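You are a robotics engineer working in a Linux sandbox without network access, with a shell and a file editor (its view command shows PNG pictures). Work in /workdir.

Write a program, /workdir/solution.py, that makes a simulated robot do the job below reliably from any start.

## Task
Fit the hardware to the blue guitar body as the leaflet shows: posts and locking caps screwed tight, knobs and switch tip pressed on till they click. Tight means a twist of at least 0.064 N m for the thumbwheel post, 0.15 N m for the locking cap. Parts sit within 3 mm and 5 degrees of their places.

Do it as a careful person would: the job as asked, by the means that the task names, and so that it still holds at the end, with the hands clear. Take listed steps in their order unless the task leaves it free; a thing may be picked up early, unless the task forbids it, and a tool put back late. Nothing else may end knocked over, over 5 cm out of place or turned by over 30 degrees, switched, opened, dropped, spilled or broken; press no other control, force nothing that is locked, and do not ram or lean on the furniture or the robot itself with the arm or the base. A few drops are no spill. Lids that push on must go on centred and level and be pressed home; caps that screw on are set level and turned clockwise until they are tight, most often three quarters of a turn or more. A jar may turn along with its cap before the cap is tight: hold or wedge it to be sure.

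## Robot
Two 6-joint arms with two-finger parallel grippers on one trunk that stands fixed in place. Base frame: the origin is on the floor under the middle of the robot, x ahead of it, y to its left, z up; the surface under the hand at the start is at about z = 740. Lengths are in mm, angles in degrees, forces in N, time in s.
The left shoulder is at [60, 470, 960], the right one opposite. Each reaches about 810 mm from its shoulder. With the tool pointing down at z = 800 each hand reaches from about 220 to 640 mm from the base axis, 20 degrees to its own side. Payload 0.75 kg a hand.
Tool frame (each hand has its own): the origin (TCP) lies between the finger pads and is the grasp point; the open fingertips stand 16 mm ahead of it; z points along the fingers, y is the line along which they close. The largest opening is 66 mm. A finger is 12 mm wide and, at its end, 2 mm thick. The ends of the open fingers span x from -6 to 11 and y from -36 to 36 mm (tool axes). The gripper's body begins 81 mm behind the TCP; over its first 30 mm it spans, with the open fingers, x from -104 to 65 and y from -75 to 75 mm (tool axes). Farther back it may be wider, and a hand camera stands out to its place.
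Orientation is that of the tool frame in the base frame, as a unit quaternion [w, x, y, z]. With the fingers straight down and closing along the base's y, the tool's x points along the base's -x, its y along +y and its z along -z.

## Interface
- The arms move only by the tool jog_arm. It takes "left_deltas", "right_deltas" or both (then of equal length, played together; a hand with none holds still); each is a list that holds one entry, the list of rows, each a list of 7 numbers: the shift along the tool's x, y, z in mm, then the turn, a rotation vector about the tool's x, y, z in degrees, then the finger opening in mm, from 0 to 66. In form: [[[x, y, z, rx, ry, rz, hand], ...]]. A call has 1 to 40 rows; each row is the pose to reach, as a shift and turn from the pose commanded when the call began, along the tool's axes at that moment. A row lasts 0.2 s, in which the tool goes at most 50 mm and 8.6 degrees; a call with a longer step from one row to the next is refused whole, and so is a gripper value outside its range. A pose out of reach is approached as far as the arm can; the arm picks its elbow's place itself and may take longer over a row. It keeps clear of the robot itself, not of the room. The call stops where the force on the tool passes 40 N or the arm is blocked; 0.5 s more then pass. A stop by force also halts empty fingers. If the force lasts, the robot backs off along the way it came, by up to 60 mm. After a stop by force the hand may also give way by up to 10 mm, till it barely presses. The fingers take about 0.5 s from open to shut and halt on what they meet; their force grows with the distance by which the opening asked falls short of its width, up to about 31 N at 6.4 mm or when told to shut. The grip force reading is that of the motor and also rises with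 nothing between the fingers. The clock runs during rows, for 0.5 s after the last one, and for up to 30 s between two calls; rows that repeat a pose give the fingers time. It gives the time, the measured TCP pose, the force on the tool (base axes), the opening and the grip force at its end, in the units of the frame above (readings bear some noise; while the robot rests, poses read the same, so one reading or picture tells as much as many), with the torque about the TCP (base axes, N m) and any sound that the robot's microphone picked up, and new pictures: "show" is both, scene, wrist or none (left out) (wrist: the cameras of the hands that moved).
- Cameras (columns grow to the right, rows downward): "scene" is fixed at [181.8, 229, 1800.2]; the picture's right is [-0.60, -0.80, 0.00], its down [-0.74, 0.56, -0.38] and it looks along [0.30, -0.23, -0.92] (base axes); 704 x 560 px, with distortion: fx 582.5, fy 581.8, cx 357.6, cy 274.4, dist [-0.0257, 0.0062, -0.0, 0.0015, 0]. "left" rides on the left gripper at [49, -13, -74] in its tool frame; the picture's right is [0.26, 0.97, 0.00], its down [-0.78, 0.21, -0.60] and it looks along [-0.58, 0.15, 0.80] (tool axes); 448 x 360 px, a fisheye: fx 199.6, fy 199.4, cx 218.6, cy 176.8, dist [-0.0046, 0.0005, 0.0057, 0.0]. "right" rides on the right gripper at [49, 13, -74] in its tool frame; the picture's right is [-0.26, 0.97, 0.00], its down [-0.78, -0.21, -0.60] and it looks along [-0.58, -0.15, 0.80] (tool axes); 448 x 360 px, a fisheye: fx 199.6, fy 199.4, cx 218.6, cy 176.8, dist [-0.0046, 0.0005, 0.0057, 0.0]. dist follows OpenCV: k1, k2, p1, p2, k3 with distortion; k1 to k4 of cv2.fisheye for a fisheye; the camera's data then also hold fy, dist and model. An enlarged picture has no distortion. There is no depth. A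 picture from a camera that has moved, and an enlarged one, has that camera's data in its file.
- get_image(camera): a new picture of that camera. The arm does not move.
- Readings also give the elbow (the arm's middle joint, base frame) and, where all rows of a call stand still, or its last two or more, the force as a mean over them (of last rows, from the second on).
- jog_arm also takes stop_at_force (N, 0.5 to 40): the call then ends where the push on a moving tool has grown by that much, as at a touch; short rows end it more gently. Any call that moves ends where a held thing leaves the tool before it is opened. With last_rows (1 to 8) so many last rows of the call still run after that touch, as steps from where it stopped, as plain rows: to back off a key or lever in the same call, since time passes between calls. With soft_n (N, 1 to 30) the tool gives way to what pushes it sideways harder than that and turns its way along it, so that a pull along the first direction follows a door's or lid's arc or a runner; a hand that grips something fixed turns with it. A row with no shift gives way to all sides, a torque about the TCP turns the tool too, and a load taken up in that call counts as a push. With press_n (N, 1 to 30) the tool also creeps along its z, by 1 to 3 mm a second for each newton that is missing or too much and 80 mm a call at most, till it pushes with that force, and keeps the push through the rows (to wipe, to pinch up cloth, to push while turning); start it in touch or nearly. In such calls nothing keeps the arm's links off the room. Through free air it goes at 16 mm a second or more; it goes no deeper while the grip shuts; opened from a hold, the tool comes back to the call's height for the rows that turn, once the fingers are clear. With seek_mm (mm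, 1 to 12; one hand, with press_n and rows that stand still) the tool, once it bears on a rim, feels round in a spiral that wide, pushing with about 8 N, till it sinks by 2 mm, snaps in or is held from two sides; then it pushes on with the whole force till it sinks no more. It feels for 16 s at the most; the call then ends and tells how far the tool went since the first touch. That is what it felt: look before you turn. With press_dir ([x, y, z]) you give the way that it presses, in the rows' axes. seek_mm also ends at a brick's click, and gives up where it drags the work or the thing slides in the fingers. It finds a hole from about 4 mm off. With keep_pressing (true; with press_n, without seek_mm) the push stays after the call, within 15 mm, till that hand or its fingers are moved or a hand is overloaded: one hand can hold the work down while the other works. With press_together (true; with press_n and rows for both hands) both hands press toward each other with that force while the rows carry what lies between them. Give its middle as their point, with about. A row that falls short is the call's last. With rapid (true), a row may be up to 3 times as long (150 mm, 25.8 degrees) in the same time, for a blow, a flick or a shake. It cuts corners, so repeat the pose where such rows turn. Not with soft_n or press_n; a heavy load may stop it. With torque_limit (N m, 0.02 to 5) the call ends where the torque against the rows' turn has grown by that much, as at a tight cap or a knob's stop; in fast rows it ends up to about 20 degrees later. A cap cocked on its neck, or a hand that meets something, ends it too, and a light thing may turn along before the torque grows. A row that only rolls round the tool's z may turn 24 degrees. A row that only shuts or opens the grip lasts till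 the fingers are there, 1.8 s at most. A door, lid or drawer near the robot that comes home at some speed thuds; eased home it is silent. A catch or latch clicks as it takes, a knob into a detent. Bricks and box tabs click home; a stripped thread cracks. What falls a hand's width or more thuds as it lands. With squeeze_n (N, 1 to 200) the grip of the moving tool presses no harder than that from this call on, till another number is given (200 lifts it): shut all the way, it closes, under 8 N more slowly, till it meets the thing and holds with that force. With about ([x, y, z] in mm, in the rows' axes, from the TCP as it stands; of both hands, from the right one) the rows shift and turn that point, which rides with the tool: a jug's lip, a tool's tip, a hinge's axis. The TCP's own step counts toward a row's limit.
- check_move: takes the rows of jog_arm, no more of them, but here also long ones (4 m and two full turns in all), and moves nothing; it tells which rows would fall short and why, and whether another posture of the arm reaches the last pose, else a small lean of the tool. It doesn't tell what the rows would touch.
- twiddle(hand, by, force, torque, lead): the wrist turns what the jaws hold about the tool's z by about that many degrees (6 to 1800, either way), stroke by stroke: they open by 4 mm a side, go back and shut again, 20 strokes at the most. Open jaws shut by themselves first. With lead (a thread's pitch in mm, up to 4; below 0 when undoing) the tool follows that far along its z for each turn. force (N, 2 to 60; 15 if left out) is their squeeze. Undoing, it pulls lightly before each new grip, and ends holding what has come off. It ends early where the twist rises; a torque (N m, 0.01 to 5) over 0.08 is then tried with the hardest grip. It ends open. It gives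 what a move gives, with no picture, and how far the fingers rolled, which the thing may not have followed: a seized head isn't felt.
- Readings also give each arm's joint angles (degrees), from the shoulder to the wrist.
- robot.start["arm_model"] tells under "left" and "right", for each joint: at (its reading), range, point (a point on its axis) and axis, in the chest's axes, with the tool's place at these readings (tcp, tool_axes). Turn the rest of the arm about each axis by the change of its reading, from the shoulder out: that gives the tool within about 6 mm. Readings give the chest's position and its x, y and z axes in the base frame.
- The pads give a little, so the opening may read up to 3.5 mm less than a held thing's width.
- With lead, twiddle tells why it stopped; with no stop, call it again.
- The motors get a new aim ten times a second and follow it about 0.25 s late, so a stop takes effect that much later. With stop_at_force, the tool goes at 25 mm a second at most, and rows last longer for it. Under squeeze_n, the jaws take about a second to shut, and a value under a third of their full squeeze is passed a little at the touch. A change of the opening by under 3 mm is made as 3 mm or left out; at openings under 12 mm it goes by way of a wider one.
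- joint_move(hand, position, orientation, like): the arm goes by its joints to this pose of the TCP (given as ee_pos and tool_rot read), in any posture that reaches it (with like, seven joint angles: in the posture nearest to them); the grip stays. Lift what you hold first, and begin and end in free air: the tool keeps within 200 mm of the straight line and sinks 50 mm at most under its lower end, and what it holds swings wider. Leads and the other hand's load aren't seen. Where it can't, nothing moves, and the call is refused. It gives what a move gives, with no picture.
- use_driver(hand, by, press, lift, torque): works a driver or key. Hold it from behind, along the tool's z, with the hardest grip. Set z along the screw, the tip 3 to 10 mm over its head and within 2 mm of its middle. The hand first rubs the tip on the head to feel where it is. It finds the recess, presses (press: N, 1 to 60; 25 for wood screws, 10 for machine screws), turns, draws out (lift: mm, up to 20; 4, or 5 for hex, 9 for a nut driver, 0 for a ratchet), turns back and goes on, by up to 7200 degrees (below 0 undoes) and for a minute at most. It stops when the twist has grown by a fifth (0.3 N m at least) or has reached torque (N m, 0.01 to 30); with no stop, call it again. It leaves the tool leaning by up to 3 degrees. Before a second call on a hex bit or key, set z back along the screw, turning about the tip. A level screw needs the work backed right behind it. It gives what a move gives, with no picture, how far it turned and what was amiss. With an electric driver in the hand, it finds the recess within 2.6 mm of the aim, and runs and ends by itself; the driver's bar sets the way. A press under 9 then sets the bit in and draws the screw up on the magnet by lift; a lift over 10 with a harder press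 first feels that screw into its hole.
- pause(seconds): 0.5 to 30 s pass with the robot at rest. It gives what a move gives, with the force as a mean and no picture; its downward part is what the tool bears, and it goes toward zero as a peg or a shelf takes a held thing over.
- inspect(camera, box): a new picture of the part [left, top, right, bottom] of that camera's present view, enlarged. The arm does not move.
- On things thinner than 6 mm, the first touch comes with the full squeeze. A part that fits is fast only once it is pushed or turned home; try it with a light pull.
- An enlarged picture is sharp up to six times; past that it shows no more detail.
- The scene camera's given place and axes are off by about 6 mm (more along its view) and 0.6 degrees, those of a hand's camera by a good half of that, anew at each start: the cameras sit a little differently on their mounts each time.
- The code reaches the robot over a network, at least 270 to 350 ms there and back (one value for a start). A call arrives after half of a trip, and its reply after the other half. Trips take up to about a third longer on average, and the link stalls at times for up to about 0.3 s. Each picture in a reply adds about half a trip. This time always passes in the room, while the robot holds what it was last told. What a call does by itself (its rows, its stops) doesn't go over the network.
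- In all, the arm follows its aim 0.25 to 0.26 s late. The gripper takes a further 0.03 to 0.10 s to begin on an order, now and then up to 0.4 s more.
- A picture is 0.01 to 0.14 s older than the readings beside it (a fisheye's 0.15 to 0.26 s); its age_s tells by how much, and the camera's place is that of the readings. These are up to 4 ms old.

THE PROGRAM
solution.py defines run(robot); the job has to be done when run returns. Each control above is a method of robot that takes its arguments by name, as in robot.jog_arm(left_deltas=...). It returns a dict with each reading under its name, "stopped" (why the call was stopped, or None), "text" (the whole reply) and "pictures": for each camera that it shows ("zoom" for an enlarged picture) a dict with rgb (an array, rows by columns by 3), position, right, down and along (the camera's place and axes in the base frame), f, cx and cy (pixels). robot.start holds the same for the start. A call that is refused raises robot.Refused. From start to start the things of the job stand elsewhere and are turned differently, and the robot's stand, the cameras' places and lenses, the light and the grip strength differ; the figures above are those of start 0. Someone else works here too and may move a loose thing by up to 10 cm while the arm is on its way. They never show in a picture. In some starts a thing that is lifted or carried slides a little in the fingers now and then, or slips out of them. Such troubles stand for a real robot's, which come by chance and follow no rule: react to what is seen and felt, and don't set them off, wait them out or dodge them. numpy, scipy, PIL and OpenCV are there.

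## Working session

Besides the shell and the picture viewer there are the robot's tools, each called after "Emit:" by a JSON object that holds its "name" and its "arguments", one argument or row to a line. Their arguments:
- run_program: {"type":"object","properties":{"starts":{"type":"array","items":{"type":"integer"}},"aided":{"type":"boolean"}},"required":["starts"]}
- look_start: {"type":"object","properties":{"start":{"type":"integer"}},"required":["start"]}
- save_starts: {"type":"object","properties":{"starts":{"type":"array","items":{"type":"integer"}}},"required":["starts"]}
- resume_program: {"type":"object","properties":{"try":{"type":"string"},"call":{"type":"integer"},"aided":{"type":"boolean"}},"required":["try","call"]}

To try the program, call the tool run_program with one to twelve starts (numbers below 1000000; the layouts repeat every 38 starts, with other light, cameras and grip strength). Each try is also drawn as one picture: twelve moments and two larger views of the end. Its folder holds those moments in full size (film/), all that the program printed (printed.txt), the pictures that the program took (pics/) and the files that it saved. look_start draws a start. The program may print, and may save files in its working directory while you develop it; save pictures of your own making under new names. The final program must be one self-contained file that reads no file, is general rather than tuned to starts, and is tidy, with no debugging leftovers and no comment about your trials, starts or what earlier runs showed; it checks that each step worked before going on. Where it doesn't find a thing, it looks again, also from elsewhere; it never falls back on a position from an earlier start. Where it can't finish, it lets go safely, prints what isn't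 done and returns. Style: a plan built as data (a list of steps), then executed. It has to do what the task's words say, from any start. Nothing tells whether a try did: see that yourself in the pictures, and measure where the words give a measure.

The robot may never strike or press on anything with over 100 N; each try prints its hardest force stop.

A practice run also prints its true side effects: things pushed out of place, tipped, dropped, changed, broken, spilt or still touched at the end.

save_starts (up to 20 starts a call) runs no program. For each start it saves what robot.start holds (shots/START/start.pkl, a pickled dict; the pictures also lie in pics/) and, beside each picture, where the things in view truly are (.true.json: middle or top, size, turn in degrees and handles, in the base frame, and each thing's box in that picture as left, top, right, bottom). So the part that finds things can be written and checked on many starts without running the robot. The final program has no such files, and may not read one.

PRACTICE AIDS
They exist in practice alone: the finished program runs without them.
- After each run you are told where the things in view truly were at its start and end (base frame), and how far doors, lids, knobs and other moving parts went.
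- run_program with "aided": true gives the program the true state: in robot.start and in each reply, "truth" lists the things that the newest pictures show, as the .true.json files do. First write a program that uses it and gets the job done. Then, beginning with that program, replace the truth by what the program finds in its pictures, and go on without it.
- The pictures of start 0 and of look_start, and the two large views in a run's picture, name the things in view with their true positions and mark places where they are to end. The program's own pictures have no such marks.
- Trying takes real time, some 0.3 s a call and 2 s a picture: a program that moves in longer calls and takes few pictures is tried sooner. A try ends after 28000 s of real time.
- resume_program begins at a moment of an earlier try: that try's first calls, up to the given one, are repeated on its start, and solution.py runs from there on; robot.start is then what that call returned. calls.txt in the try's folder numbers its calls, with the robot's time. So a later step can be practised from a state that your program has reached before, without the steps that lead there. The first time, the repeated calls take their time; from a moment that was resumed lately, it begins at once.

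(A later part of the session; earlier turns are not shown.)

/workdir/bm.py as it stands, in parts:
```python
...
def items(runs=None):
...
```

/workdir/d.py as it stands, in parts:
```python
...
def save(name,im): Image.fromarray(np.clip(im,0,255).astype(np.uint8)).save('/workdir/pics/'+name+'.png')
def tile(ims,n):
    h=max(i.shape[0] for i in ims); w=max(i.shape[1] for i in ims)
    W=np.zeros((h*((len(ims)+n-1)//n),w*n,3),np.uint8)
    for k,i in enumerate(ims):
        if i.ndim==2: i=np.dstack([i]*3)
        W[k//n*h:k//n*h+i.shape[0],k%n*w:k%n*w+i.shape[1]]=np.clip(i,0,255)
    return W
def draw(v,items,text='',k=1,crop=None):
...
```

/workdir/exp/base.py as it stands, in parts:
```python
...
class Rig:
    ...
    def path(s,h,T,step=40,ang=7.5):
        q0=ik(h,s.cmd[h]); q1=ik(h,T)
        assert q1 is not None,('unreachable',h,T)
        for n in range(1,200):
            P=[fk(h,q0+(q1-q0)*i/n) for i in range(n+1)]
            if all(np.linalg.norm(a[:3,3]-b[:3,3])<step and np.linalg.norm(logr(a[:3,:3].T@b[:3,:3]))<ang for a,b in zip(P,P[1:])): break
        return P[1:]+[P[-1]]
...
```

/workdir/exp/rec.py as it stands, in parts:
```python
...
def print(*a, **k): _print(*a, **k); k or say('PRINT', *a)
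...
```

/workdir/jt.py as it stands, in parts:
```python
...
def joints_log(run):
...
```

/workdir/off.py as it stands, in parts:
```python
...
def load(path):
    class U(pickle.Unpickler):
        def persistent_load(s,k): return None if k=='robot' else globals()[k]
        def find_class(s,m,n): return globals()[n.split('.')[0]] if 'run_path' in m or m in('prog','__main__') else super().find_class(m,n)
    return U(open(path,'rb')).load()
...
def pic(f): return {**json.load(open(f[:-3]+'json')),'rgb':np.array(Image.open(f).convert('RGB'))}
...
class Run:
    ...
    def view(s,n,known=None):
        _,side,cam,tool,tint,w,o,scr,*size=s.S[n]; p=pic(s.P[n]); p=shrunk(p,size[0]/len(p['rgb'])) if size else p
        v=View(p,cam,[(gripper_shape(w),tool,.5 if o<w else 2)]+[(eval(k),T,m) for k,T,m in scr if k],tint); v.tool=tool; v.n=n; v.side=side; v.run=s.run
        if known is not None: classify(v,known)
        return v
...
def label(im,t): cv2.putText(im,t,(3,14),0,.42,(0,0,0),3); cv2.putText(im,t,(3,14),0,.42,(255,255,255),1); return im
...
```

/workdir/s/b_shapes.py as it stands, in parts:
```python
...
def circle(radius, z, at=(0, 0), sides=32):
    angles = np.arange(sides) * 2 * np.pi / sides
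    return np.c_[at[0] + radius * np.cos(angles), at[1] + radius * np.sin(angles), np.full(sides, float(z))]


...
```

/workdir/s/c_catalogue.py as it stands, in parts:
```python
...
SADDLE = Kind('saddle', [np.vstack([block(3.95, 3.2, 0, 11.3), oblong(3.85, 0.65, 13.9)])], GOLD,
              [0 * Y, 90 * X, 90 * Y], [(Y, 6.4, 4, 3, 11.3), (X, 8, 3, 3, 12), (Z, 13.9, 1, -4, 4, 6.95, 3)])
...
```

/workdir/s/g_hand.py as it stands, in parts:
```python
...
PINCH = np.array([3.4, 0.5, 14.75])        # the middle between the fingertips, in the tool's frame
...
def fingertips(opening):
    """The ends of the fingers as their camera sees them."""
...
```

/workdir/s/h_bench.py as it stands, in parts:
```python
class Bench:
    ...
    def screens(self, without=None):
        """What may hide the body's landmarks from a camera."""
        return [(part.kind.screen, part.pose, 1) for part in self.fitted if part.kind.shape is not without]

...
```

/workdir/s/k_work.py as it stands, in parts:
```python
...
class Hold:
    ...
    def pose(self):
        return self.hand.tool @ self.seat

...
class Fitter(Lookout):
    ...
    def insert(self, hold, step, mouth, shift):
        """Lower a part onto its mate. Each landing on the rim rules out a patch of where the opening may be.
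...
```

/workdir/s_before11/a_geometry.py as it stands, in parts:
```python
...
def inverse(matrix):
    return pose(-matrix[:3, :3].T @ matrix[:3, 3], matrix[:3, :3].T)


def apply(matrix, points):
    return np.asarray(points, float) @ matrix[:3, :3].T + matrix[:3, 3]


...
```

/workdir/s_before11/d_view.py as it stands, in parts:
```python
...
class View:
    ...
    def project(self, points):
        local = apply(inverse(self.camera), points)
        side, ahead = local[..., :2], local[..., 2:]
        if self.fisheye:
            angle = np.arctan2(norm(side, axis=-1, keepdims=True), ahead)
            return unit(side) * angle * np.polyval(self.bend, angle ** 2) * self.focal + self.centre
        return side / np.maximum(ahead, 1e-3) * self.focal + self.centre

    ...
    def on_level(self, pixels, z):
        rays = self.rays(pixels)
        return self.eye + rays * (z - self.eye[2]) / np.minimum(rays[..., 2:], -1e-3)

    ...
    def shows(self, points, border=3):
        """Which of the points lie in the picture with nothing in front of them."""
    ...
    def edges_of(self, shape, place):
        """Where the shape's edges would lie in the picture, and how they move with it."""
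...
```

```bash
cd /workdir; cat jt.py; for a in "1 419 427" "4 449 458" "6 526 535" "12 877 886" "10 112 121"; do set -- $a; echo "== start $1"; awk -F'[][ ]' -v a=$2 -v b=$3 '$2>=a && $2<=b' runs/014_start$1/dev.txt | cut -c1-200; done
```

```text
from off import *
def joints_log(run):
    aim={}; out=[]
    for n,name,k,r in stream(f'runs/{run}/log.pkl'):
        if name=='inspect' or name=='start': continue
        side=k.get('hand') or ('left' if 'left_deltas' in k else 'right'); sign=SIDES[side]; base=np.array([60,-470*sign,960])
        q=np.array(r[f'{side}_joint angles'])[[0,1,3,4,5,6]]*np.array([sign,1,1,sign,1,sign])
        tool=pose(r[f'{side}_ee_pos']-base,Rotation.from_quat(np.roll(r[f'{side}_tool_rot'],-1)).as_matrix())
        q=q+np.linalg.lstsq(np.vstack([jacobian(q),1.4*np.eye(6)]),np.r_[change_to(tool,forward(q)),np.zeros(6)],rcond=None)[0]
        if name=='joint_move':
            aim[side]=pose(np.array(k['position'])-base,Rotation.from_quat(np.roll(k['orientation'],-1)).as_matrix()); A=backward(aim[side])[None]
        else:
            T=[aim[side]@pose(row[:3],turn(np.array(row[3:6]))) for row in k[side+'_deltas'][0]]; aim[side]=T[-1]; A=backward(np.array(T))
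        out.append((n,side,r['time'],A,q,r))
    return out
if __name__=='__main__':
    run,a,b=sys.argv[1],int(sys.argv[2]),int(sys.argv[3]); last={}
    f=lambda v:' '.join('%5.2f'%x for x in v)
    for n,side,t,A,q,r in joints_log(run):
        if a<=n<=b and side in last and len(A)>2:
            sense=np.sign((A[-2]-A[-1]).round(3)); 
            print(n,side[0],len(A),'| peak-q0',f(A[-2]-last[side]),'| moved',f(q-last[side]),'| peak-q',f(A[-2]-q),'| fr',f(A[-2]-A[-1]))
        last[side]=q
== start 1
[419 1058]   again bridge [-138.1  -63.8  -37.8] t2 h-91 sc0.63 [-0.5  -1.02 -0.7 ]
[425 1070]   settle [ 3.98 -2.29  9.39] -> [ 4.31 -3.42  8.75] [-0.32  0.34  0.04] 4 calls
[427 1080] PRINT bridge at (0, 44): the fingers did not get hold of it; looking again
== start 4
[449 1118]   again bridge [-136.8  -61.1  -37.4] t0 h90 sc0.72 [ 0.33 -0.37  0.18]
[455 1130]   settle [ 3.96 -1.13  7.04] -> [-6.43  0.34 -4.15] [ 0.13  0.94 -0.57] 4 calls
[458 1134]   measure [ 0.74  0.96 -4.09  8.2   0.62  1.47] sc 0.16 last 0.25 y 2.30 w 11.8
== start 6
[526 1311]   again bridge [  51.1 -334.8  -37.7] t1 h128 sc0.79 [-2.01 -1.29  0.27]
[532 1323]   settle [ 4.86  1.31 10.83] -> [ 5.11  1.06 10.51] [-0.03 -0.53  0.16] 4 calls
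[534 1328] PRINT bridge at (0, 44): the fingers did not get hold of it; looking again
== start 12
[877 2176]   again locking cap [  46.3 -391.5  -38. ] t0 h-8 sc0.78 [-1.82  0.49  0.03]
[883 2187]   settle [4.45 0.92 9.62] -> [ 0.32 -1.93  0.22] [ 1.08  0.91 -0.24] 4 calls
[886 2191]   measure [ 0.93 -0.41 -0.33  0.35  2.7   0.6 ] sc 0.70 last 0.35 y 0.16 w 18.8
== start 10
[112 257]   again cream pickup [195.7 268.6 -34.9] t7 h46 sc0.58 [-0.53 -4.02  0.19]
[118 269]   settle [ 1.55 -3.07  4.98] -> [ 1.19 -1.37  5.27] [ 0.77 -1.01  0.47] 4 calls
[121 273]   measure [ 5.69 -3.17  9.81  6.86  1.94  0.96] sc 0.46 last 0.20 y -1.53 w 37.8
```

```bash
cd /workdir; for a in "1 420 424" "4 450 454" "6 527 531" "12 878 882"; do set -- $a; echo "== start $1"; python3 jt.py 014_start$1 $2 $3;  awk -F'[][ ]' -v a=$2 '$2>=a-6 && $2<=a && /plan/' runs/014_start$1/dev.txt | cut -c1-200; done; cat > t13.py <<'EOF'
from off import *
from jt import joints_log
import re
for run,n0,state in (('014_start1',419,None),('014_start4',449,None),('014_start6',526,None),('014_start12',877,None)):
    st=sorted(glob.glob(f'runs/{run}/state_*.pkl'),key=lambda s:int(s.split('_')[-2])); st=[s for s in st if int(s.split('_')[-2])<=n0][-1]
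    f=load(st); H={h.side:h for h in f.hands}
    R=Run(run); F=[x for x in R.F if x[0]==n0][-1]; T=F[5][0]
    print(run,F[1],F[2],'part',T[:3,3])
    for n,side,t,A,q,r in joints_log(run):
        if n0-1<=n<=n0+3:
            tool=H[side].model.tool(q); print('  ',n,side,'tips in part',apply(inverse(T)@tool,PINCH),'closing',(inverse(T)@tool)[:3,1],'w',r[side+'_grip_width'])
EOF
python3 t13.py
```

```text
== start 1
420 l 5 | peak-q0  0.40  1.61 -1.73 -1.27 -1.23  0.67 | moved  0.45  1.85 -1.22 -1.14 -0.57  0.60 | peak-q -0.05 -0.24 -0.50 -0.13 -0.66  0.07 | fr  0.14  0.84 -0.07 -0.04 -0.29  0.17
421 l 6 | peak-q0 -0.36  1.37 -0.44 -0.62 -2.13  0.70 | moved -0.03  0.92 -0.20 -0.56 -1.54  0.52 | peak-q -0.32  0.45 -0.24 -0.06 -0.60  0.17 | fr -0.07  0.85  0.03 -0.04 -0.30  0.18
422 l 5 | peak-q0 -0.12  0.82 -0.42 -0.80  0.37  0.93 | moved  0.21  0.20 -0.29 -0.92  0.32  0.78 | peak-q -0.32  0.61 -0.13  0.12  0.05  0.16 | fr  0.00  0.88  0.00 -0.04  0.30  0.18
423 l 5 | peak-q0 -0.12  0.98 -0.42 -0.55  0.52  0.88 | moved  0.17  0.18 -0.28 -0.61  0.33  0.49 | peak-q -0.28  0.81 -0.15  0.06  0.18  0.39 | fr  0.00  0.89  0.00 -0.04  0.30  0.18
424 l 5 | peak-q0 -0.77  1.02 -0.42  1.88  0.42 -1.55 | moved -0.40  0.10 -0.44  1.81  0.25 -1.70 | peak-q -0.38  0.91  0.01  0.07  0.16  0.15 | fr -0.11  0.90  0.00  0.04  0.32 -0.18
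[416 1048] plan bridge [-137.6  -62.8  -37.1] t2 h-91 sc0.77 w 16.0 left final lean -22 -23 tips [1.15 0.   3.23] open 22.0
== start 4
450 l 5 | peak-q0  0.93  1.44 -2.06 -1.92 -0.10  1.20 | moved  0.82  2.32 -2.16 -1.60  0.63  1.21 | peak-q  0.12 -0.88  0.10 -0.32 -0.74 -0.02 | fr  0.18  0.95 -0.25 -0.15 -0.17  0.17
451 l 6 | peak-q0 -0.30  0.26  0.77 -0.77 -2.38  0.43 | moved  0.01  0.36  0.83 -0.68 -2.17  0.24 | peak-q -0.31 -0.10 -0.06 -0.09 -0.20  0.19 | fr -0.13  0.92  0.04 -0.16 -0.22  0.17
452 l 5 | peak-q0 -0.03  0.19 -0.12 -0.86  0.42  0.94 | moved  0.16 -0.03  0.14 -0.82  0.03  0.90 | peak-q -0.19  0.22 -0.26 -0.04  0.39  0.04 | fr -0.00  0.95 -0.00 -0.16  0.21  0.17
453 l 5 | peak-q0 -0.03  0.41 -0.12 -0.67  0.50  0.60 | moved  0.17 -0.02  0.21 -0.89 -0.08  0.59 | peak-q -0.20  0.43 -0.33  0.22  0.57  0.02 | fr  0.00  0.96  0.00 -0.16  0.28  0.17
454 l 5 | peak-q0 -0.75  0.42 -0.12  2.02 -0.29 -1.54 | moved -0.34 -0.09 -0.05  1.51 -0.15 -1.71 | peak-q -0.40  0.52 -0.07  0.51 -0.14  0.17 | fr -0.17  0.98 -0.00  0.15 -0.32 -0.17
[446 1107] plan bridge [-137.1  -60.8  -37.6] t1 h90 sc0.76 w 16.0 left final lean -22 -23 tips [0. 0. 6.] open 22.0
== start 6
527 r 5 | peak-q0 -0.16  0.50  1.56 -0.11 -3.89  1.05 | moved -0.01  0.93  1.32 -0.02 -3.43  0.77 | peak-q -0.15 -0.43  0.25 -0.09 -0.46  0.28 | fr -0.06  0.93  0.15 -0.03 -0.11  0.22
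528 r 6 | peak-q0 -0.20  1.13  0.47 -0.57 -2.12  0.98 | moved  0.08  0.43  0.28 -0.87 -1.59  0.92 | peak-q -0.29  0.70  0.19  0.30 -0.52  0.06 | fr -0.06  0.93  0.17 -0.03 -0.12  0.25
529 r 5 | peak-q0 -0.09  1.04 -0.13 -0.23  0.11  0.64 | moved  0.18  0.08 -0.06 -0.62  0.16  0.49 | peak-q -0.27  0.97 -0.07  0.39 -0.05  0.16 | fr -0.00  0.94  0.00 -0.03  0.12  0.23
530 r 5 | peak-q0 -0.09  1.23 -0.13 -0.09  0.17  0.75 | moved  0.07  0.13 -0.24 -0.20  0.35  0.22 | peak-q -0.15  1.10  0.11  0.11 -0.18  0.53 | fr -0.00  0.95  0.00 -0.02  0.14  0.23
531 r 5 | peak-q0 -0.09  1.41 -0.13 -0.05  0.15  0.79 | moved  0.12  0.16 -0.27 -0.32  0.30  0.48 | peak-q -0.21  1.24  0.14  0.27 -0.15  0.31 | fr  0.00  0.96  0.00 -0.02  0.14  0.25
[524 1306] plan bridge [  53.1 -333.5  -38. ] t0 h129 sc0.73 w 16.0 right final lean -15 -15 tips [0.78 0.   3.1 ] open 22.0
== start 12
878 r 5 | peak-q0  0.38  0.18  0.79 -2.04 -2.13  2.01 | moved  0.21  0.98  0.14 -1.40 -1.63  1.64 | peak-q  0.18 -0.79  0.65 -0.64 -0.50  0.37 | fr  0.25  0.83 -0.02 -0.31 -0.20  0.11
879 r 6 | peak-q0 -0.08  1.09  0.62 -1.99 -1.22  2.26 | moved  0.05  1.08  0.00 -2.03 -0.42  1.49 | peak-q -0.13  0.00  0.61  0.04 -0.80  0.77 | fr  0.00  0.83  0.09 -0.32 -0.20  0.14
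880 r 5 | peak-q0 -0.07  0.36  0.37  1.08 -0.39  0.82 | moved -0.34  0.87  0.02  0.58 -0.31  0.54 | peak-q  0.26 -0.51  0.34  0.49 -0.08  0.29 | fr  0.00  0.85  0.00  0.31 -0.00  0.20
881 r 5 | peak-q0 -0.07 -2.52  0.37  1.72 -0.99 -1.35 | moved -0.31 -0.38 -0.05  1.49 -0.59 -1.46 | peak-q  0.24 -2.14  0.42  0.23 -0.40  0.10 | fr -0.00 -0.86  0.00  0.35 -0.22 -0.17
882 r 4 | peak-q0  0.39 -1.35  0.37  0.69 -0.29 -0.45 | moved -0.01 -0.04  0.02  0.35  0.01 -0.29 | peak-q  0.40 -1.31  0.34  0.33 -0.30 -0.17 | fr  0.25  0.00  0.00  0.32  0.00 -0.17
[874 2166] plan locking cap [  48.1 -392.   -38.1] t0 h-3 sc0.77 w 20.0 right final lean -45 -45 tips [2.47 0.   5.6 ] open 26.0
014_start1 advance BRIDGE.shape part [-138.12  -63.8   -43.7 ]
   418 left tips in part [-1.79 -0.94 30.19] closing [-0.01 -1.   -0.01] w 35.6
   420 left tips in part [ 0.1   2.85 19.07] closing [ 0. -1. -0.] w 22.2
   421 left tips in part [ 3.38  4.17 12.56] closing [ 0.01 -1.   -0.01] w 22.4
   422 left tips in part [ 3.85  4.12 12.38] closing [ 0. -1.  0.] w 22.2
014_start4 advance BRIDGE.shape part [-136.89  -61.09  -43.39]
   448 left tips in part [ 0.78  1.97 31.29] closing [ 0.    1.   -0.03] w 35.5
   450 left tips in part [ 1.13 -2.8  19.35] closing [ 0.  1. -0.] w 21.5
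   451 left tips in part [-1.14 -3.88 13.08] closing [-0.01  1.   -0.01] w 21.5
   452 left tips in part [-1.13 -3.22 13.16] closing [-0.  1. -0.] w 21.5
014_start6 advance BRIDGE.shape part [  51.16 -334.72  -43.34]
   525 right tips in part [-1.79 -1.04 31.43] closing [-0.    1.    0.02] w 35.6
   527 right tips in part [-0.69 -2.76 17.82] closing [-0.  1. -0.] w 21.8
   528 right tips in part [-2.71 -4.84 13.85] closing [-0.    1.   -0.01] w 22.1
   529 right tips in part [-2.74 -4.8  13.76] closing [-0.    1.   -0.01] w 21.8
014_start12 advance CAP.shape part [  46.2  -391.46  -44.27]
   876 right tips in part [ 2.64 -4.62 30.73] closing [-0.72 -0.69  0.01] w 35.8
   878 right tips in part [ 4.42 -0.03 21.96] closing [-0.71 -0.71 -0.01] w 25.7
   879 right tips in part [ 6.04 -0.61 15.27] closing [-0.7  -0.71 -0.01] w 26.0
   880 right tips in part [ 3.01 -3.98  5.89] closing [-0.71 -0.7  -0.  ] w 25.7
```

```bash
cd /workdir; grep -n -A32 "STEP 9 " runs/014_start8/dev.txt | cut -c1-170; grep -c . runs/014_start8/dev.txt; python3 - <<'EOF'
import sys; sys.path.insert(0,'/workdir')
from off import *
R=Run('014_start8'); n=[f for f in R.F if f[2].startswith('PLAN[7]') or (f[2]=='BRIDGE.shape' and f[1]=='sight_mate')]
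print(len(n),[ (f[0],f[1],f[2]) for f in n[:6]]); v=R.view(n[3][0]); print(v.rgb.shape,pic(R.P[n[3][0]])['rgb'].shape,v.focal,[(r[0]) for r in R.S[n[3][0]][7]])
EOF
```

```text
417:[631 1493] STEP 9 saddle at (5.25, 44) known cckkksssstt
418-[631 1493] plan saddle [104.6 327.1 -37. ] t0 h13 sc0.74 w 6.4 left final lean -45 -45 tips [-1.41  0.    8.56] open 12.4
419-[633 1498]   again saddle [104.7 326.6 -37. ] t0 h12 sc0.81 [ 0.1  -0.57  0.03]
420-[637 1506]   settle [-0.24 -1.02  0.87] -> [-0.54 -0.24  0.39] [-0.16  0.05  0.26] 2 calls
421-[640 1510]   measure [-0.47 -0.02 -0.5  -0.43 -2.48  0.73] sc 0.84 last 0.78 y 0.51 w 5.2
422-[642 1514]   measure [ 0.03 -0.07 -0.17 -0.1  -0.63  0.46] sc 0.89 last 0.77 y 0.48 w 5.2
423-[643 1514]   body [ 0.47  0.04 -0.36 -0.13 -0.09  0.06] sc 0.84 seen 225
424-[644 1514]   mate [-0.28 -0.37  0.05 -0.04 -0.05 -0.03] sc 0.80 seen 95
425-[646 1520]   settle [0.37 0.92 0.34] -> [-0.38 -0.12 -0.74] [-0.12  0.14 -0.04] 1 calls
426-[647 1522]   sink 9.8 [ 5.36 37.29 20.97] -> [ 5.35 37.77 18.1 ] F [-1.3, 4.8, 2.5]
427-[648 1522]   measure 17.7 [-0.11 -0.07  0.23  0.21  0.16  0.44] sc 0.89 last 0.89 y 0.47 w 5.2
428-[649 1522]   mate [ 0.38 -0.02  0.03  0.01 -0.01  0.11] sc 0.73 seen 45
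429-[653 1530]   settle [-0.46 -5.53 -2.54] -> [ 0.34 -0.31  0.4 ] [-0.34  0.09  0.13] 4 calls
430-[654 1532]   sink 7.4 [ 6.33 42.86 20.63] -> [ 6.19 43.32 18.6 ] F [-2.2, 6.2, 1.2]
431-[655 1534]   sink 6.4 [ 6.19 43.32 18.6 ] -> [ 6.46 43.32 17.31] F [-0.1, 0.0, 2.1]
432-[656 1534]   measure 17.3 [ 0.12 -0.07 -0.02  0.27  0.53  0.15] sc 0.85 last 0.84 y 0.43 w 5.2
433-[657 1534]   mate [ 0.08  0.19  0.02 -0.04 -0.01 -0.  ] sc 0.78 seen 61
434-[659 1538]   settle [ 0.21 -0.04 -2.95] -> [ 0.25  0.17 -0.26] [ 0.26 -0.38  0.43] 2 calls
435-[660 1540]   sink 6.7 [ 6.23 43.64 19.99] -> [ 6.44 44.73 17.69] F [-0.6, 0.5, 3.1]
436-[661 1540]   measure 17.7 [ 0.17 -0.02 -0.27  0.19  0.31 -0.2 ] sc 0.81 last 0.81 y 0.41 w 5.2
437-[662 1540]   mate [ 0.34 -0.09  0.04 -0.05 -0.01 -0.03] sc 0.76 seen 61
438-[663 1543]   settle [-0.09  1.43 -2.61] -> [ 0.05 -0.   -0.52] [ 0.57 -0.57  0.65] 1 calls
439-[664 1545]   sink 6.5 [ 6.37 43.39 19.77] -> [ 6.81 43.37 18.87] F [-2.0, 5.5, 0.0]
440-[665 1547]   sink 6.6 [ 6.81 43.37 18.87] -> [ 7.25 43.32 17.88] F [1.0, 0.0, 1.1]
441-[666 1547]   measure 17.7 [-0.02 -0.    0.2   0.03  0.21 -0.  ] sc 0.85 last 0.85 y 0.41 w 5.2
442-[667 1547]   mate [-0.09 -0.11  0.01 -0.03  0.   -0.07] sc 0.80 seen 61
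443-[668 1550]   settle [ 1.    0.17 -2.61] -> [ 0.2  -0.22  0.83] [ 0.92 -0.64  0.93] 1 calls
444-[669 1552]   sink 7.8 [ 6.42 43.07 21.13] -> [ 6.71 43.72 17.82] F [-0.2, 0.7, 0.5]
445-[670 1552]   measure 17.7 [ 0.03 -0.03  0.    0.11  0.16  0.05] sc 0.85 last 0.85 y 0.40 w 5.2
446-[671 1552]   mate [-0.11  0.2   0.01 -0.02  0.    0.  ] sc 0.80 seen 61
447-[674 1559]   settle [ 0.51  0.23 -2.61] -> [0.28 0.05 0.4 ] [-0.12 -0.22 -0.15] 3 calls
448-[675 1560]   sink 7.4 [ 6.39 43.54 20.71] -> [ 5.75 43.9  17.36] F [-0.1, 0.4, -1.0]
449-[676 1560]   measure 17.4 [ 0.12 -0.2   0.04  0.37  0.18  0.56] sc 0.84 last 0.84 y 0.27 w 5.2
861
40 [(548, 'sight_mate', 'BRIDGE.shape'), (553, 'sight_mate', 'BRIDGE.shape'), (559, 'sight_mate', 'BRIDGE.shape'), (566, 'sight_mate', 'BRIDGE.shape'), (573, 'sight_mate', 'BRIDGE.shape'), (580, 'sight_mate', 'BRIDGE.shape')]
(448, 448, 3) (448, 448, 3) [363.7 363.7] ['SADDLE.screen', 'BLACK_PICKUP.screen', 'CREAM_PICKUP.screen', 'RING.screen', 'RING.screen', 'POST.screen', 'POST.screen']
```

```bash
cd /workdir; sed -i "s/for l in open(f'runs\/{run}\/dev.txt')\]/for l in open(f'runs\/{run}\/dev.txt') if l[0]=='[']/; s/Pool(6)/Pool(2)/" t14.py; time python3 t14.py
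```

```text
old in: mean [-0.6   0.07 -2.66] sd [0.63 0.74 1.18] mad [0.57 0.76 1.63]
  failed 216 within [np.int64(13), np.int64(26), np.int64(38), np.int64(70)] mean [ 0.36  0.34 -0.54]
new in: mean [-0.57  0.02 -2.59] sd [0.72 0.71 1.19] mad [0.55 0.73 1.63]
  failed 216 within [np.int64(11), np.int64(16), np.int64(22), np.int64(35)] mean [ 0.72  0.09 -0.34]
('014_start0', 7, 453) old [-1.15  1.78 -1.06] new [-1.87  1.9  -0.89]
('014_start10', 10, 824) old [-0.19  0.63 -3.64] new [ 0.04  0.22 -3.6 ]
('014_start13', 9, 1783) old [-0.19  0.49 -3.77] new [ 0.69  0.09 -3.58]
('014_start18', 8, 563) old [ 0.58  0.18 -2.53] new [-0.31 -0.12 -2.41]
('014_start18', 11, 682) old [-0.68  0.49 -1.31] new [-1.54  0.39 -1.28]
('014_start4', 12, 1137) old [-0.16  0.84 -3.28] new [-0.11  0.35 -3.21]
('014_start6', 10, 745) old [-1.64 -0.97 -4.26] new [-1.27 -0.45 -4.23]
('014_start6', 12, 836) old [-0.45  0.19 -0.97] new [-0.03  0.48 -0.86]
('014_start8', 7, 599) old [-0.03  0.69 -2.22] new [-0.79  0.74 -2.08]
('014_start8', 8, 627) old [ 0.06 -0.53 -3.65] new [ 0.68 -0.5  -3.65]
('014_start8', 9, 708) old [-0.14  0.26 -2.12] new [ 0.97  0.27 -1.97]
('014_start8', 10, 747) old [-1.1   0.16 -1.28] new [-0.44  0.22 -1.21]
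('014_start8', 11, 800) old [-0.23  0.01 -1.14] new [ 0.68 -0.1  -0.93]
('014_start8', 12, 886) old [-0.88  0.83 -4.42] new [-0.38  0.76 -4.  ]
('014_start9', 8, 585) old [ 0.26 -1.04 -1.77] new [-0.17 -0.84 -1.71]
('014_start9', 9, 625) old [-0.78 -1.35 -3.33] new [-0.28 -1.41 -3.42]
('014_start9', 10, 736) old [-0.96 -0.72 -2.53] new [-0.74 -1.09 -2.03]
('014_start9', 12, 1031) old [-1.25 -0.57 -4.  ] new [-0.8  -0.08 -3.96]
[  0.76  89.9    0.7  177.79] [ 0.61 41.83  0.55 20.36]
real	0m8.153s
user	0m14.173s
sys	0m0.184s
```

```bash
cd /workdir; cat > t15.py <<'EOF'
from d import *
O=pickle.load(open('t14.pkl','rb')); import collections
G=collections.defaultdict(list)
for o in O: G[o[1],o[2]].append(o)
for k,v in G.items():
    M=[o for o in v if o[0]=='mate']
    if len(M)<8: continue
    print(k,len(M))
    for a in range(0,len(M),18):
        m=M[a:a+18]; d=np.array([o[6]-o[5] for o in m])[2:]
        if len(d): print('    n',m[0][3],'new-old mean',d.mean(0)[:2],'sd',d.std(0)[:2],'| sd old',np.std([o[5][:2] for o in m[2:]],0),'new',np.std([o[6][:2] for o in m[2:]],0),'sc',np.mean([o[7:] for o in m[2:]],0).round(2))
EOF
python3 t15.py
```

```text
('014_start10', 9) 8
    n 708 new-old mean [-0.03 -0.05] sd [0.1  0.12] | sd old [0.13 0.24] new [0.13 0.36] sc [  0.84  85.54   0.77 201.6 ]
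('014_start13', 7) 43
    n 590 new-old mean [0.57 0.07] sd [0.22 0.14] | sd old [0.21 0.21] new [0.11 0.15] sc [ 0.88 48.57  0.97 23.75]
    n 733 new-old mean [1.2  0.08] sd [0.47 0.06] | sd old [0.28 0.39] new [0.23 0.37] sc [ 0.87 48.58  0.92 29.6 ]
    n 883 new-old mean [0.33 0.01] sd [0.12 0.05] | sd old [0.25 0.26] new [0.25 0.21] sc [ 0.78 75.77  0.73 58.41]
('014_start13', 8) 14
    n 977 new-old mean [ 0.   -0.02] sd [0.12 0.12] | sd old [0.16 0.17] new [0.23 0.23] sc [  0.67  77.98   0.6  207.86]
('014_start13', 9) 75
    n 1113 new-old mean [-1.17  0.45] sd [0.21 0.21] | sd old [0.25 0.25] new [0.42 0.44] sc [  0.66  61.18   0.6  167.83]
    n 1255 new-old mean [-1.14  0.1 ] sd [0.12 0.18] | sd old [0.13 0.26] new [0.16 0.42] sc [  0.71  64.12   0.65 172.69]
    n 1400 new-old mean [-1.27  0.63] sd [0.16 0.22] | sd old [0.15 0.22] new [0.3 0.4] sc [  0.69  62.35   0.59 170.78]
    n 1556 new-old mean [-1.21  0.82] sd [0.21 0.3 ] | sd old [0.1  0.16] new [0.19 0.38] sc [  0.65  58.61   0.55 158.72]
    n 1764 new-old mean [-0.87  0.4 ] sd [0. 0.] | sd old [0. 0.] new [0. 0.] sc [  0.79  61.22   0.64 166.97]
('014_start13', 10) 18
    n 1799 new-old mean [-0.83  0.51] sd [0.09 0.23] | sd old [0.13 0.2 ] new [0.16 0.27] sc [  0.69  84.02   0.65 202.49]
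('014_start4', 9) 9
    n 815 new-old mean [-0.07  0.36] sd [0.07 0.05] | sd old [0.23 0.31] new [0.2  0.35] sc [  0.81  78.97   0.76 221.22]
('014_start4', 11) 23
    n 934 new-old mean [-0.31  0.17] sd [0.19 0.1 ] | sd old [0.15 0.25] new [0.23 0.18] sc [  0.79 122.47   0.76 225.32]
    n 1078 new-old mean [-0.12  0.23] sd [0.13 0.04] | sd old [0.13 0.06] new [0.01 0.04] sc [  0.87 123.3    0.76 225.98]
('014_start8', 7) 8
    n 548 new-old mean [0.51 0.13] sd [0.14 0.12] | sd old [0.15 0.18] new [0.04 0.19] sc [ 0.88 43.34  0.95 13.62]
('014_start8', 9) 11
    n 644 new-old mean [-1.04  0.15] sd [0.04 0.07] | sd old [0.14 0.17] new [0.15 0.14] sc [  0.78  61.36   0.65 159.14]
('014_start8', 12) 10
    n 815 new-old mean [-0.44  0.02] sd [0.17 0.1 ] | sd old [0.13 0.13] new [0.16 0.12] sc [  0.88 132.59   0.77 205.01]
('014_start9', 10) 11
    n 657 new-old mean [-0.29  0.17] sd [0.24 0.23] | sd old [0.13 0.21] new [0.22 0.14] sc [  0.66  97.68   0.6  225.49]
('014_start9', 11) 19
    n 771 new-old mean [-0.29 -0.05] sd [0.15 0.08] | sd old [0.35 0.22] new [0.3  0.24] sc [  0.78 115.36   0.72 199.61]
```

```bash
cd /workdir; cat > t16.py <<'EOF'
from off import *
from t14 import mate_shape
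O=pickle.load(open('t14.pkl','rb')); ims=[]
for a in sys.argv[1:]:
    s,n=map(int,a.split(':')); o=min([o for o in O if o[0]=='mate' and o[1]==f'014_start{s}'],key=lambda o:abs(o[3]-n)); n=o[3]
    R=Run(o[1]); v=R.view(n); f=[f for f in R.F if f[0]==n][-1]; old=f[5][0]; new=pose(o[6]-o[5])@old
    held=v.screens[1]; v.screens=v.screens[:2]+[s for s in v.screens[2:] if s[0] is not SADDLE.screen]
    sh=mate_shape(o[2]-7); c=v.project(o[5]); k=3
    raw=draw(v,[],'%d:%d'%(s,n),k,(c*k/k,230))
    a=draw(v,[(sh,old)],'old',k,(c,230)); b=draw(v,[(sh,new)],'new %s'%(o[6]-o[5]).round(1),k,(c,230))
    ims+=[raw,a,b]
save('a',tile(ims,3))
EOF
python3 t16.py 13:1130 8:666 13:750
```

```text
(no output)
```

View /workdir/pics/a.png

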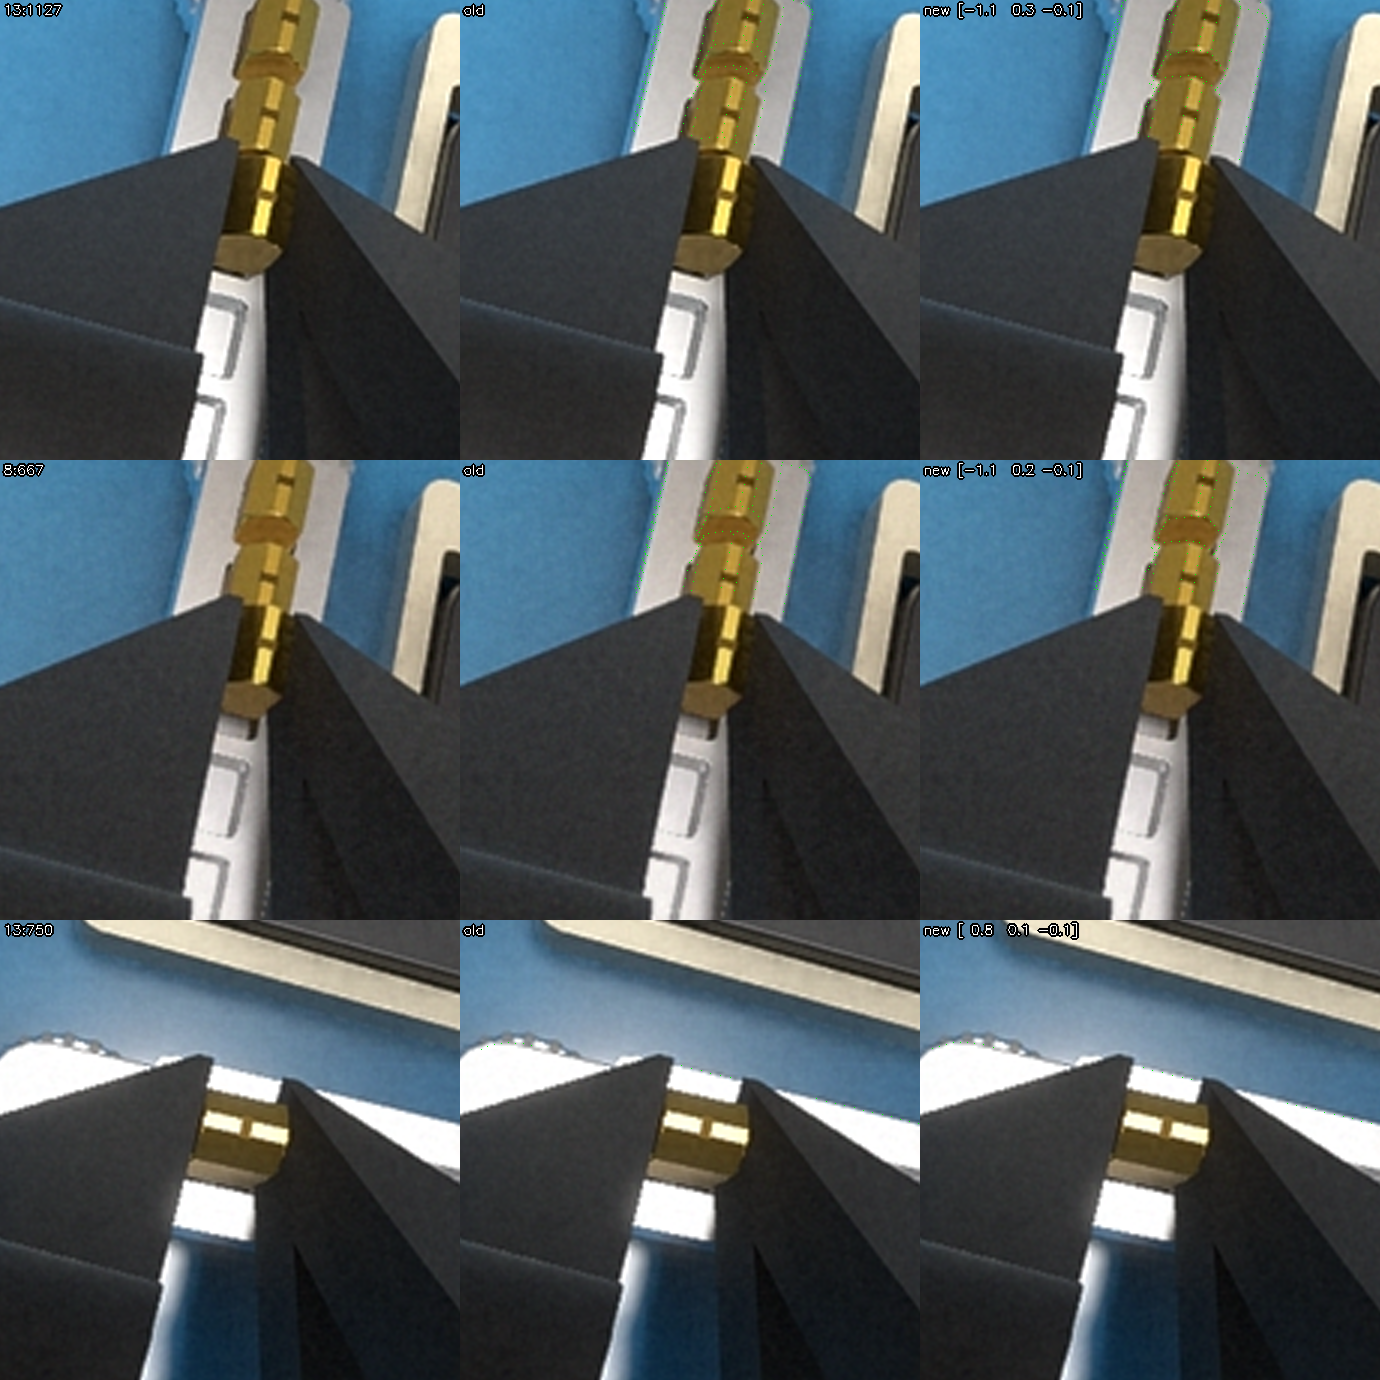

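```bash
cd /workdir; cat > t17.py <<'EOF'
from off import *
from t14 import mate_shape
O=pickle.load(open('t14.pkl','rb')); ims=[]
for a in sys.argv[1:]:
    s,n=map(int,a.split(':')); o=min([o for o in O if o[0]=='mate' and o[1]==f'014_start{s}'],key=lambda o:abs(o[3]-n)); n=o[3]
    R=Run(o[1]); v=R.view(n); f=[f for f in R.F if f[0]==n][-1]; old=f[5][0]; new=pose(o[6]-o[5])@old
    v.screens=v.screens[:2]+[s for s in v.screens[2:] if s[0] is not SADDLE.screen]
    sh=mate_shape(o[2]-7); c=v.project(o[5]); k=3
    im=cv2.resize(v.rgb,None,fx=k,fy=k,interpolation=cv2.INTER_CUBIC).copy()
    px=np.mgrid[:448,:448][::-1].reshape(2,-1).T; P=v.on_level(px,18); scr=v.screens; v.screens=scr[:1]; m=v.shows(P).reshape(448,448).astype(np.uint8); v.screens=scr
    cs,_=cv2.findContours(cv2.resize(m,None,fx=k,fy=k,interpolation=0),cv2.RETR_LIST,cv2.CHAIN_APPROX_NONE); cv2.drawContours(im,cs,-1,(255,0,255),1)
    for u in v.edges_of(sh,old).pixels: cv2.circle(im,tuple(np.round((u+.5)*k-.5).astype(int)),1,(255,0,0),-1)
    c=np.clip((c*k).astype(int),250,448*k-250); im=im[c[1]-250:c[1]+250,c[0]-250:c[0]+250]; ims.append(label(im.copy(),'%d:%d'%(s,n)))
save('a',tile(ims,3))
EOF
python3 t17.py 13:1130 8:666 13:750 9:790 4:960 0:500
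```

```text
(no output)
```

View /workdir/pics/a.png

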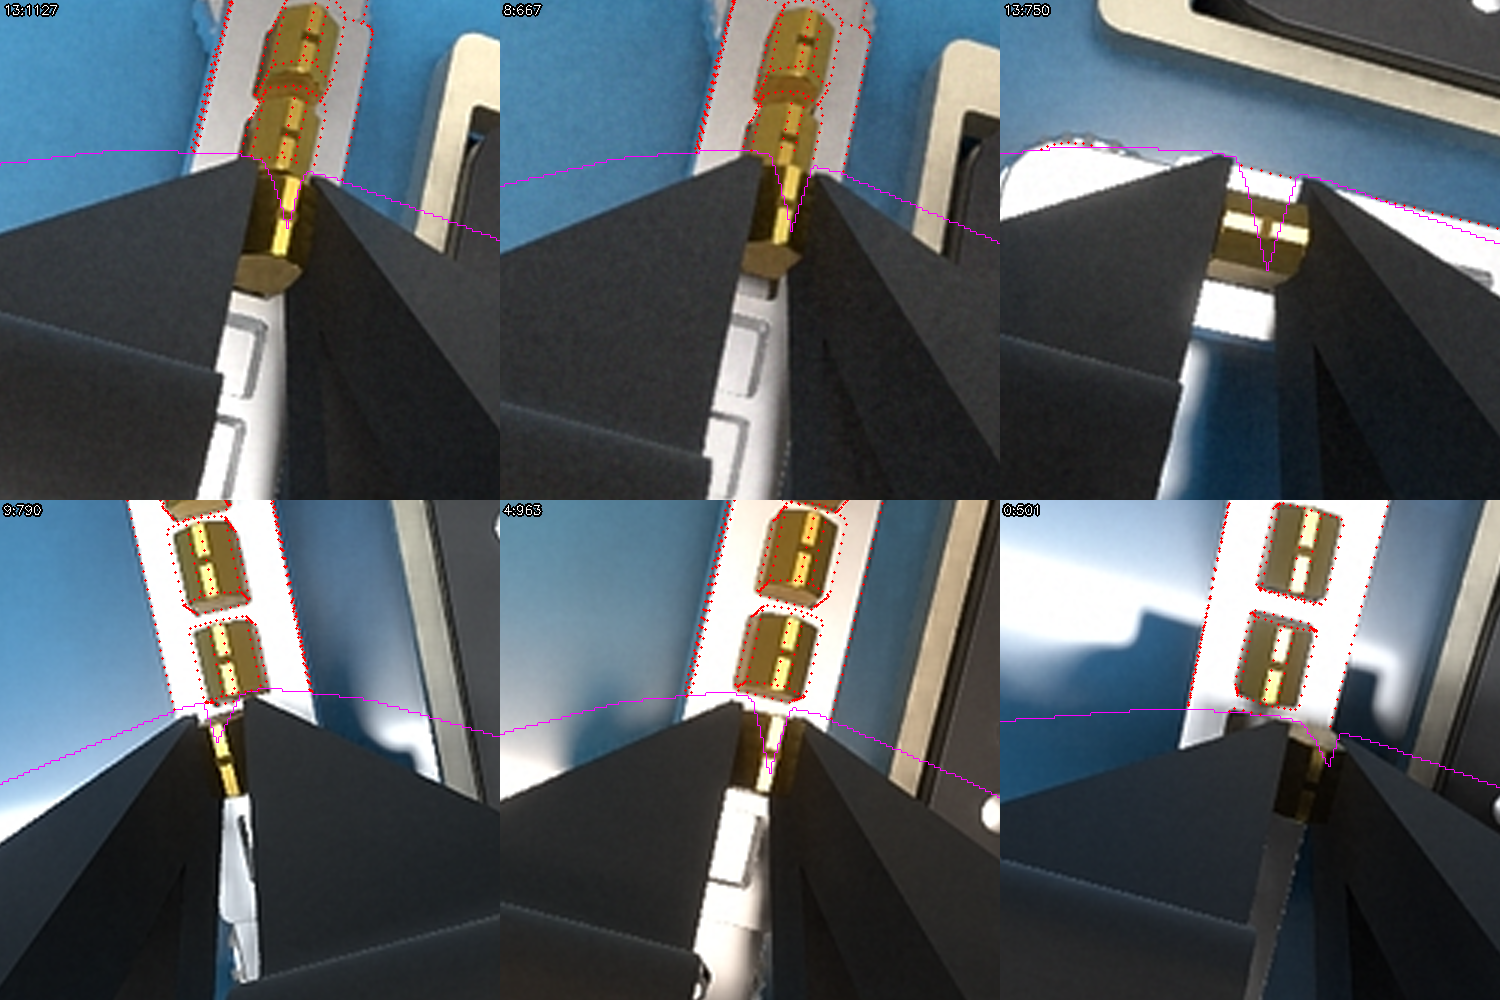

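```bash
cd /workdir; cat > t18.py <<'EOF'
from off import *
ims=[]
def pick(run,cond,k=0):
    R=Run(run); c=[n for n,r in R.S.items() if n in R.P and cond(r) ]; return R.view(c[k]),R.S[c[k]]
for a in sys.argv[1:]:
    s,n=map(int,a.split(':')); R=Run(f'014_start{s}'); n=min((m for m in R.S if m in R.P),key=lambda m:abs(m-n)); v=R.view(n); w,o=R.S[n][5:7]
    v.screens=[]; k=1.6
    im=cv2.resize((255*(v.rgb/255)**.6).astype(np.uint8),None,fx=k,fy=k,interpolation=cv2.INTER_CUBIC).copy()
    for u in v.edges_of(fingertips(w+(1.2 if o<w else 0)),v.tool).pixels: cv2.circle(im,tuple(np.round((u+.5)*k-.5).astype(int)),1,(255,0,0),-1)
    ims.append(label(im.copy(),'%d:%d %s w%.1f'%(s,n,v.side,w)))
save('a',tile(ims,2))
EOF
python3 t18.py 13:1127 9:790 8:643 9:657
```

```text
(no output)
```

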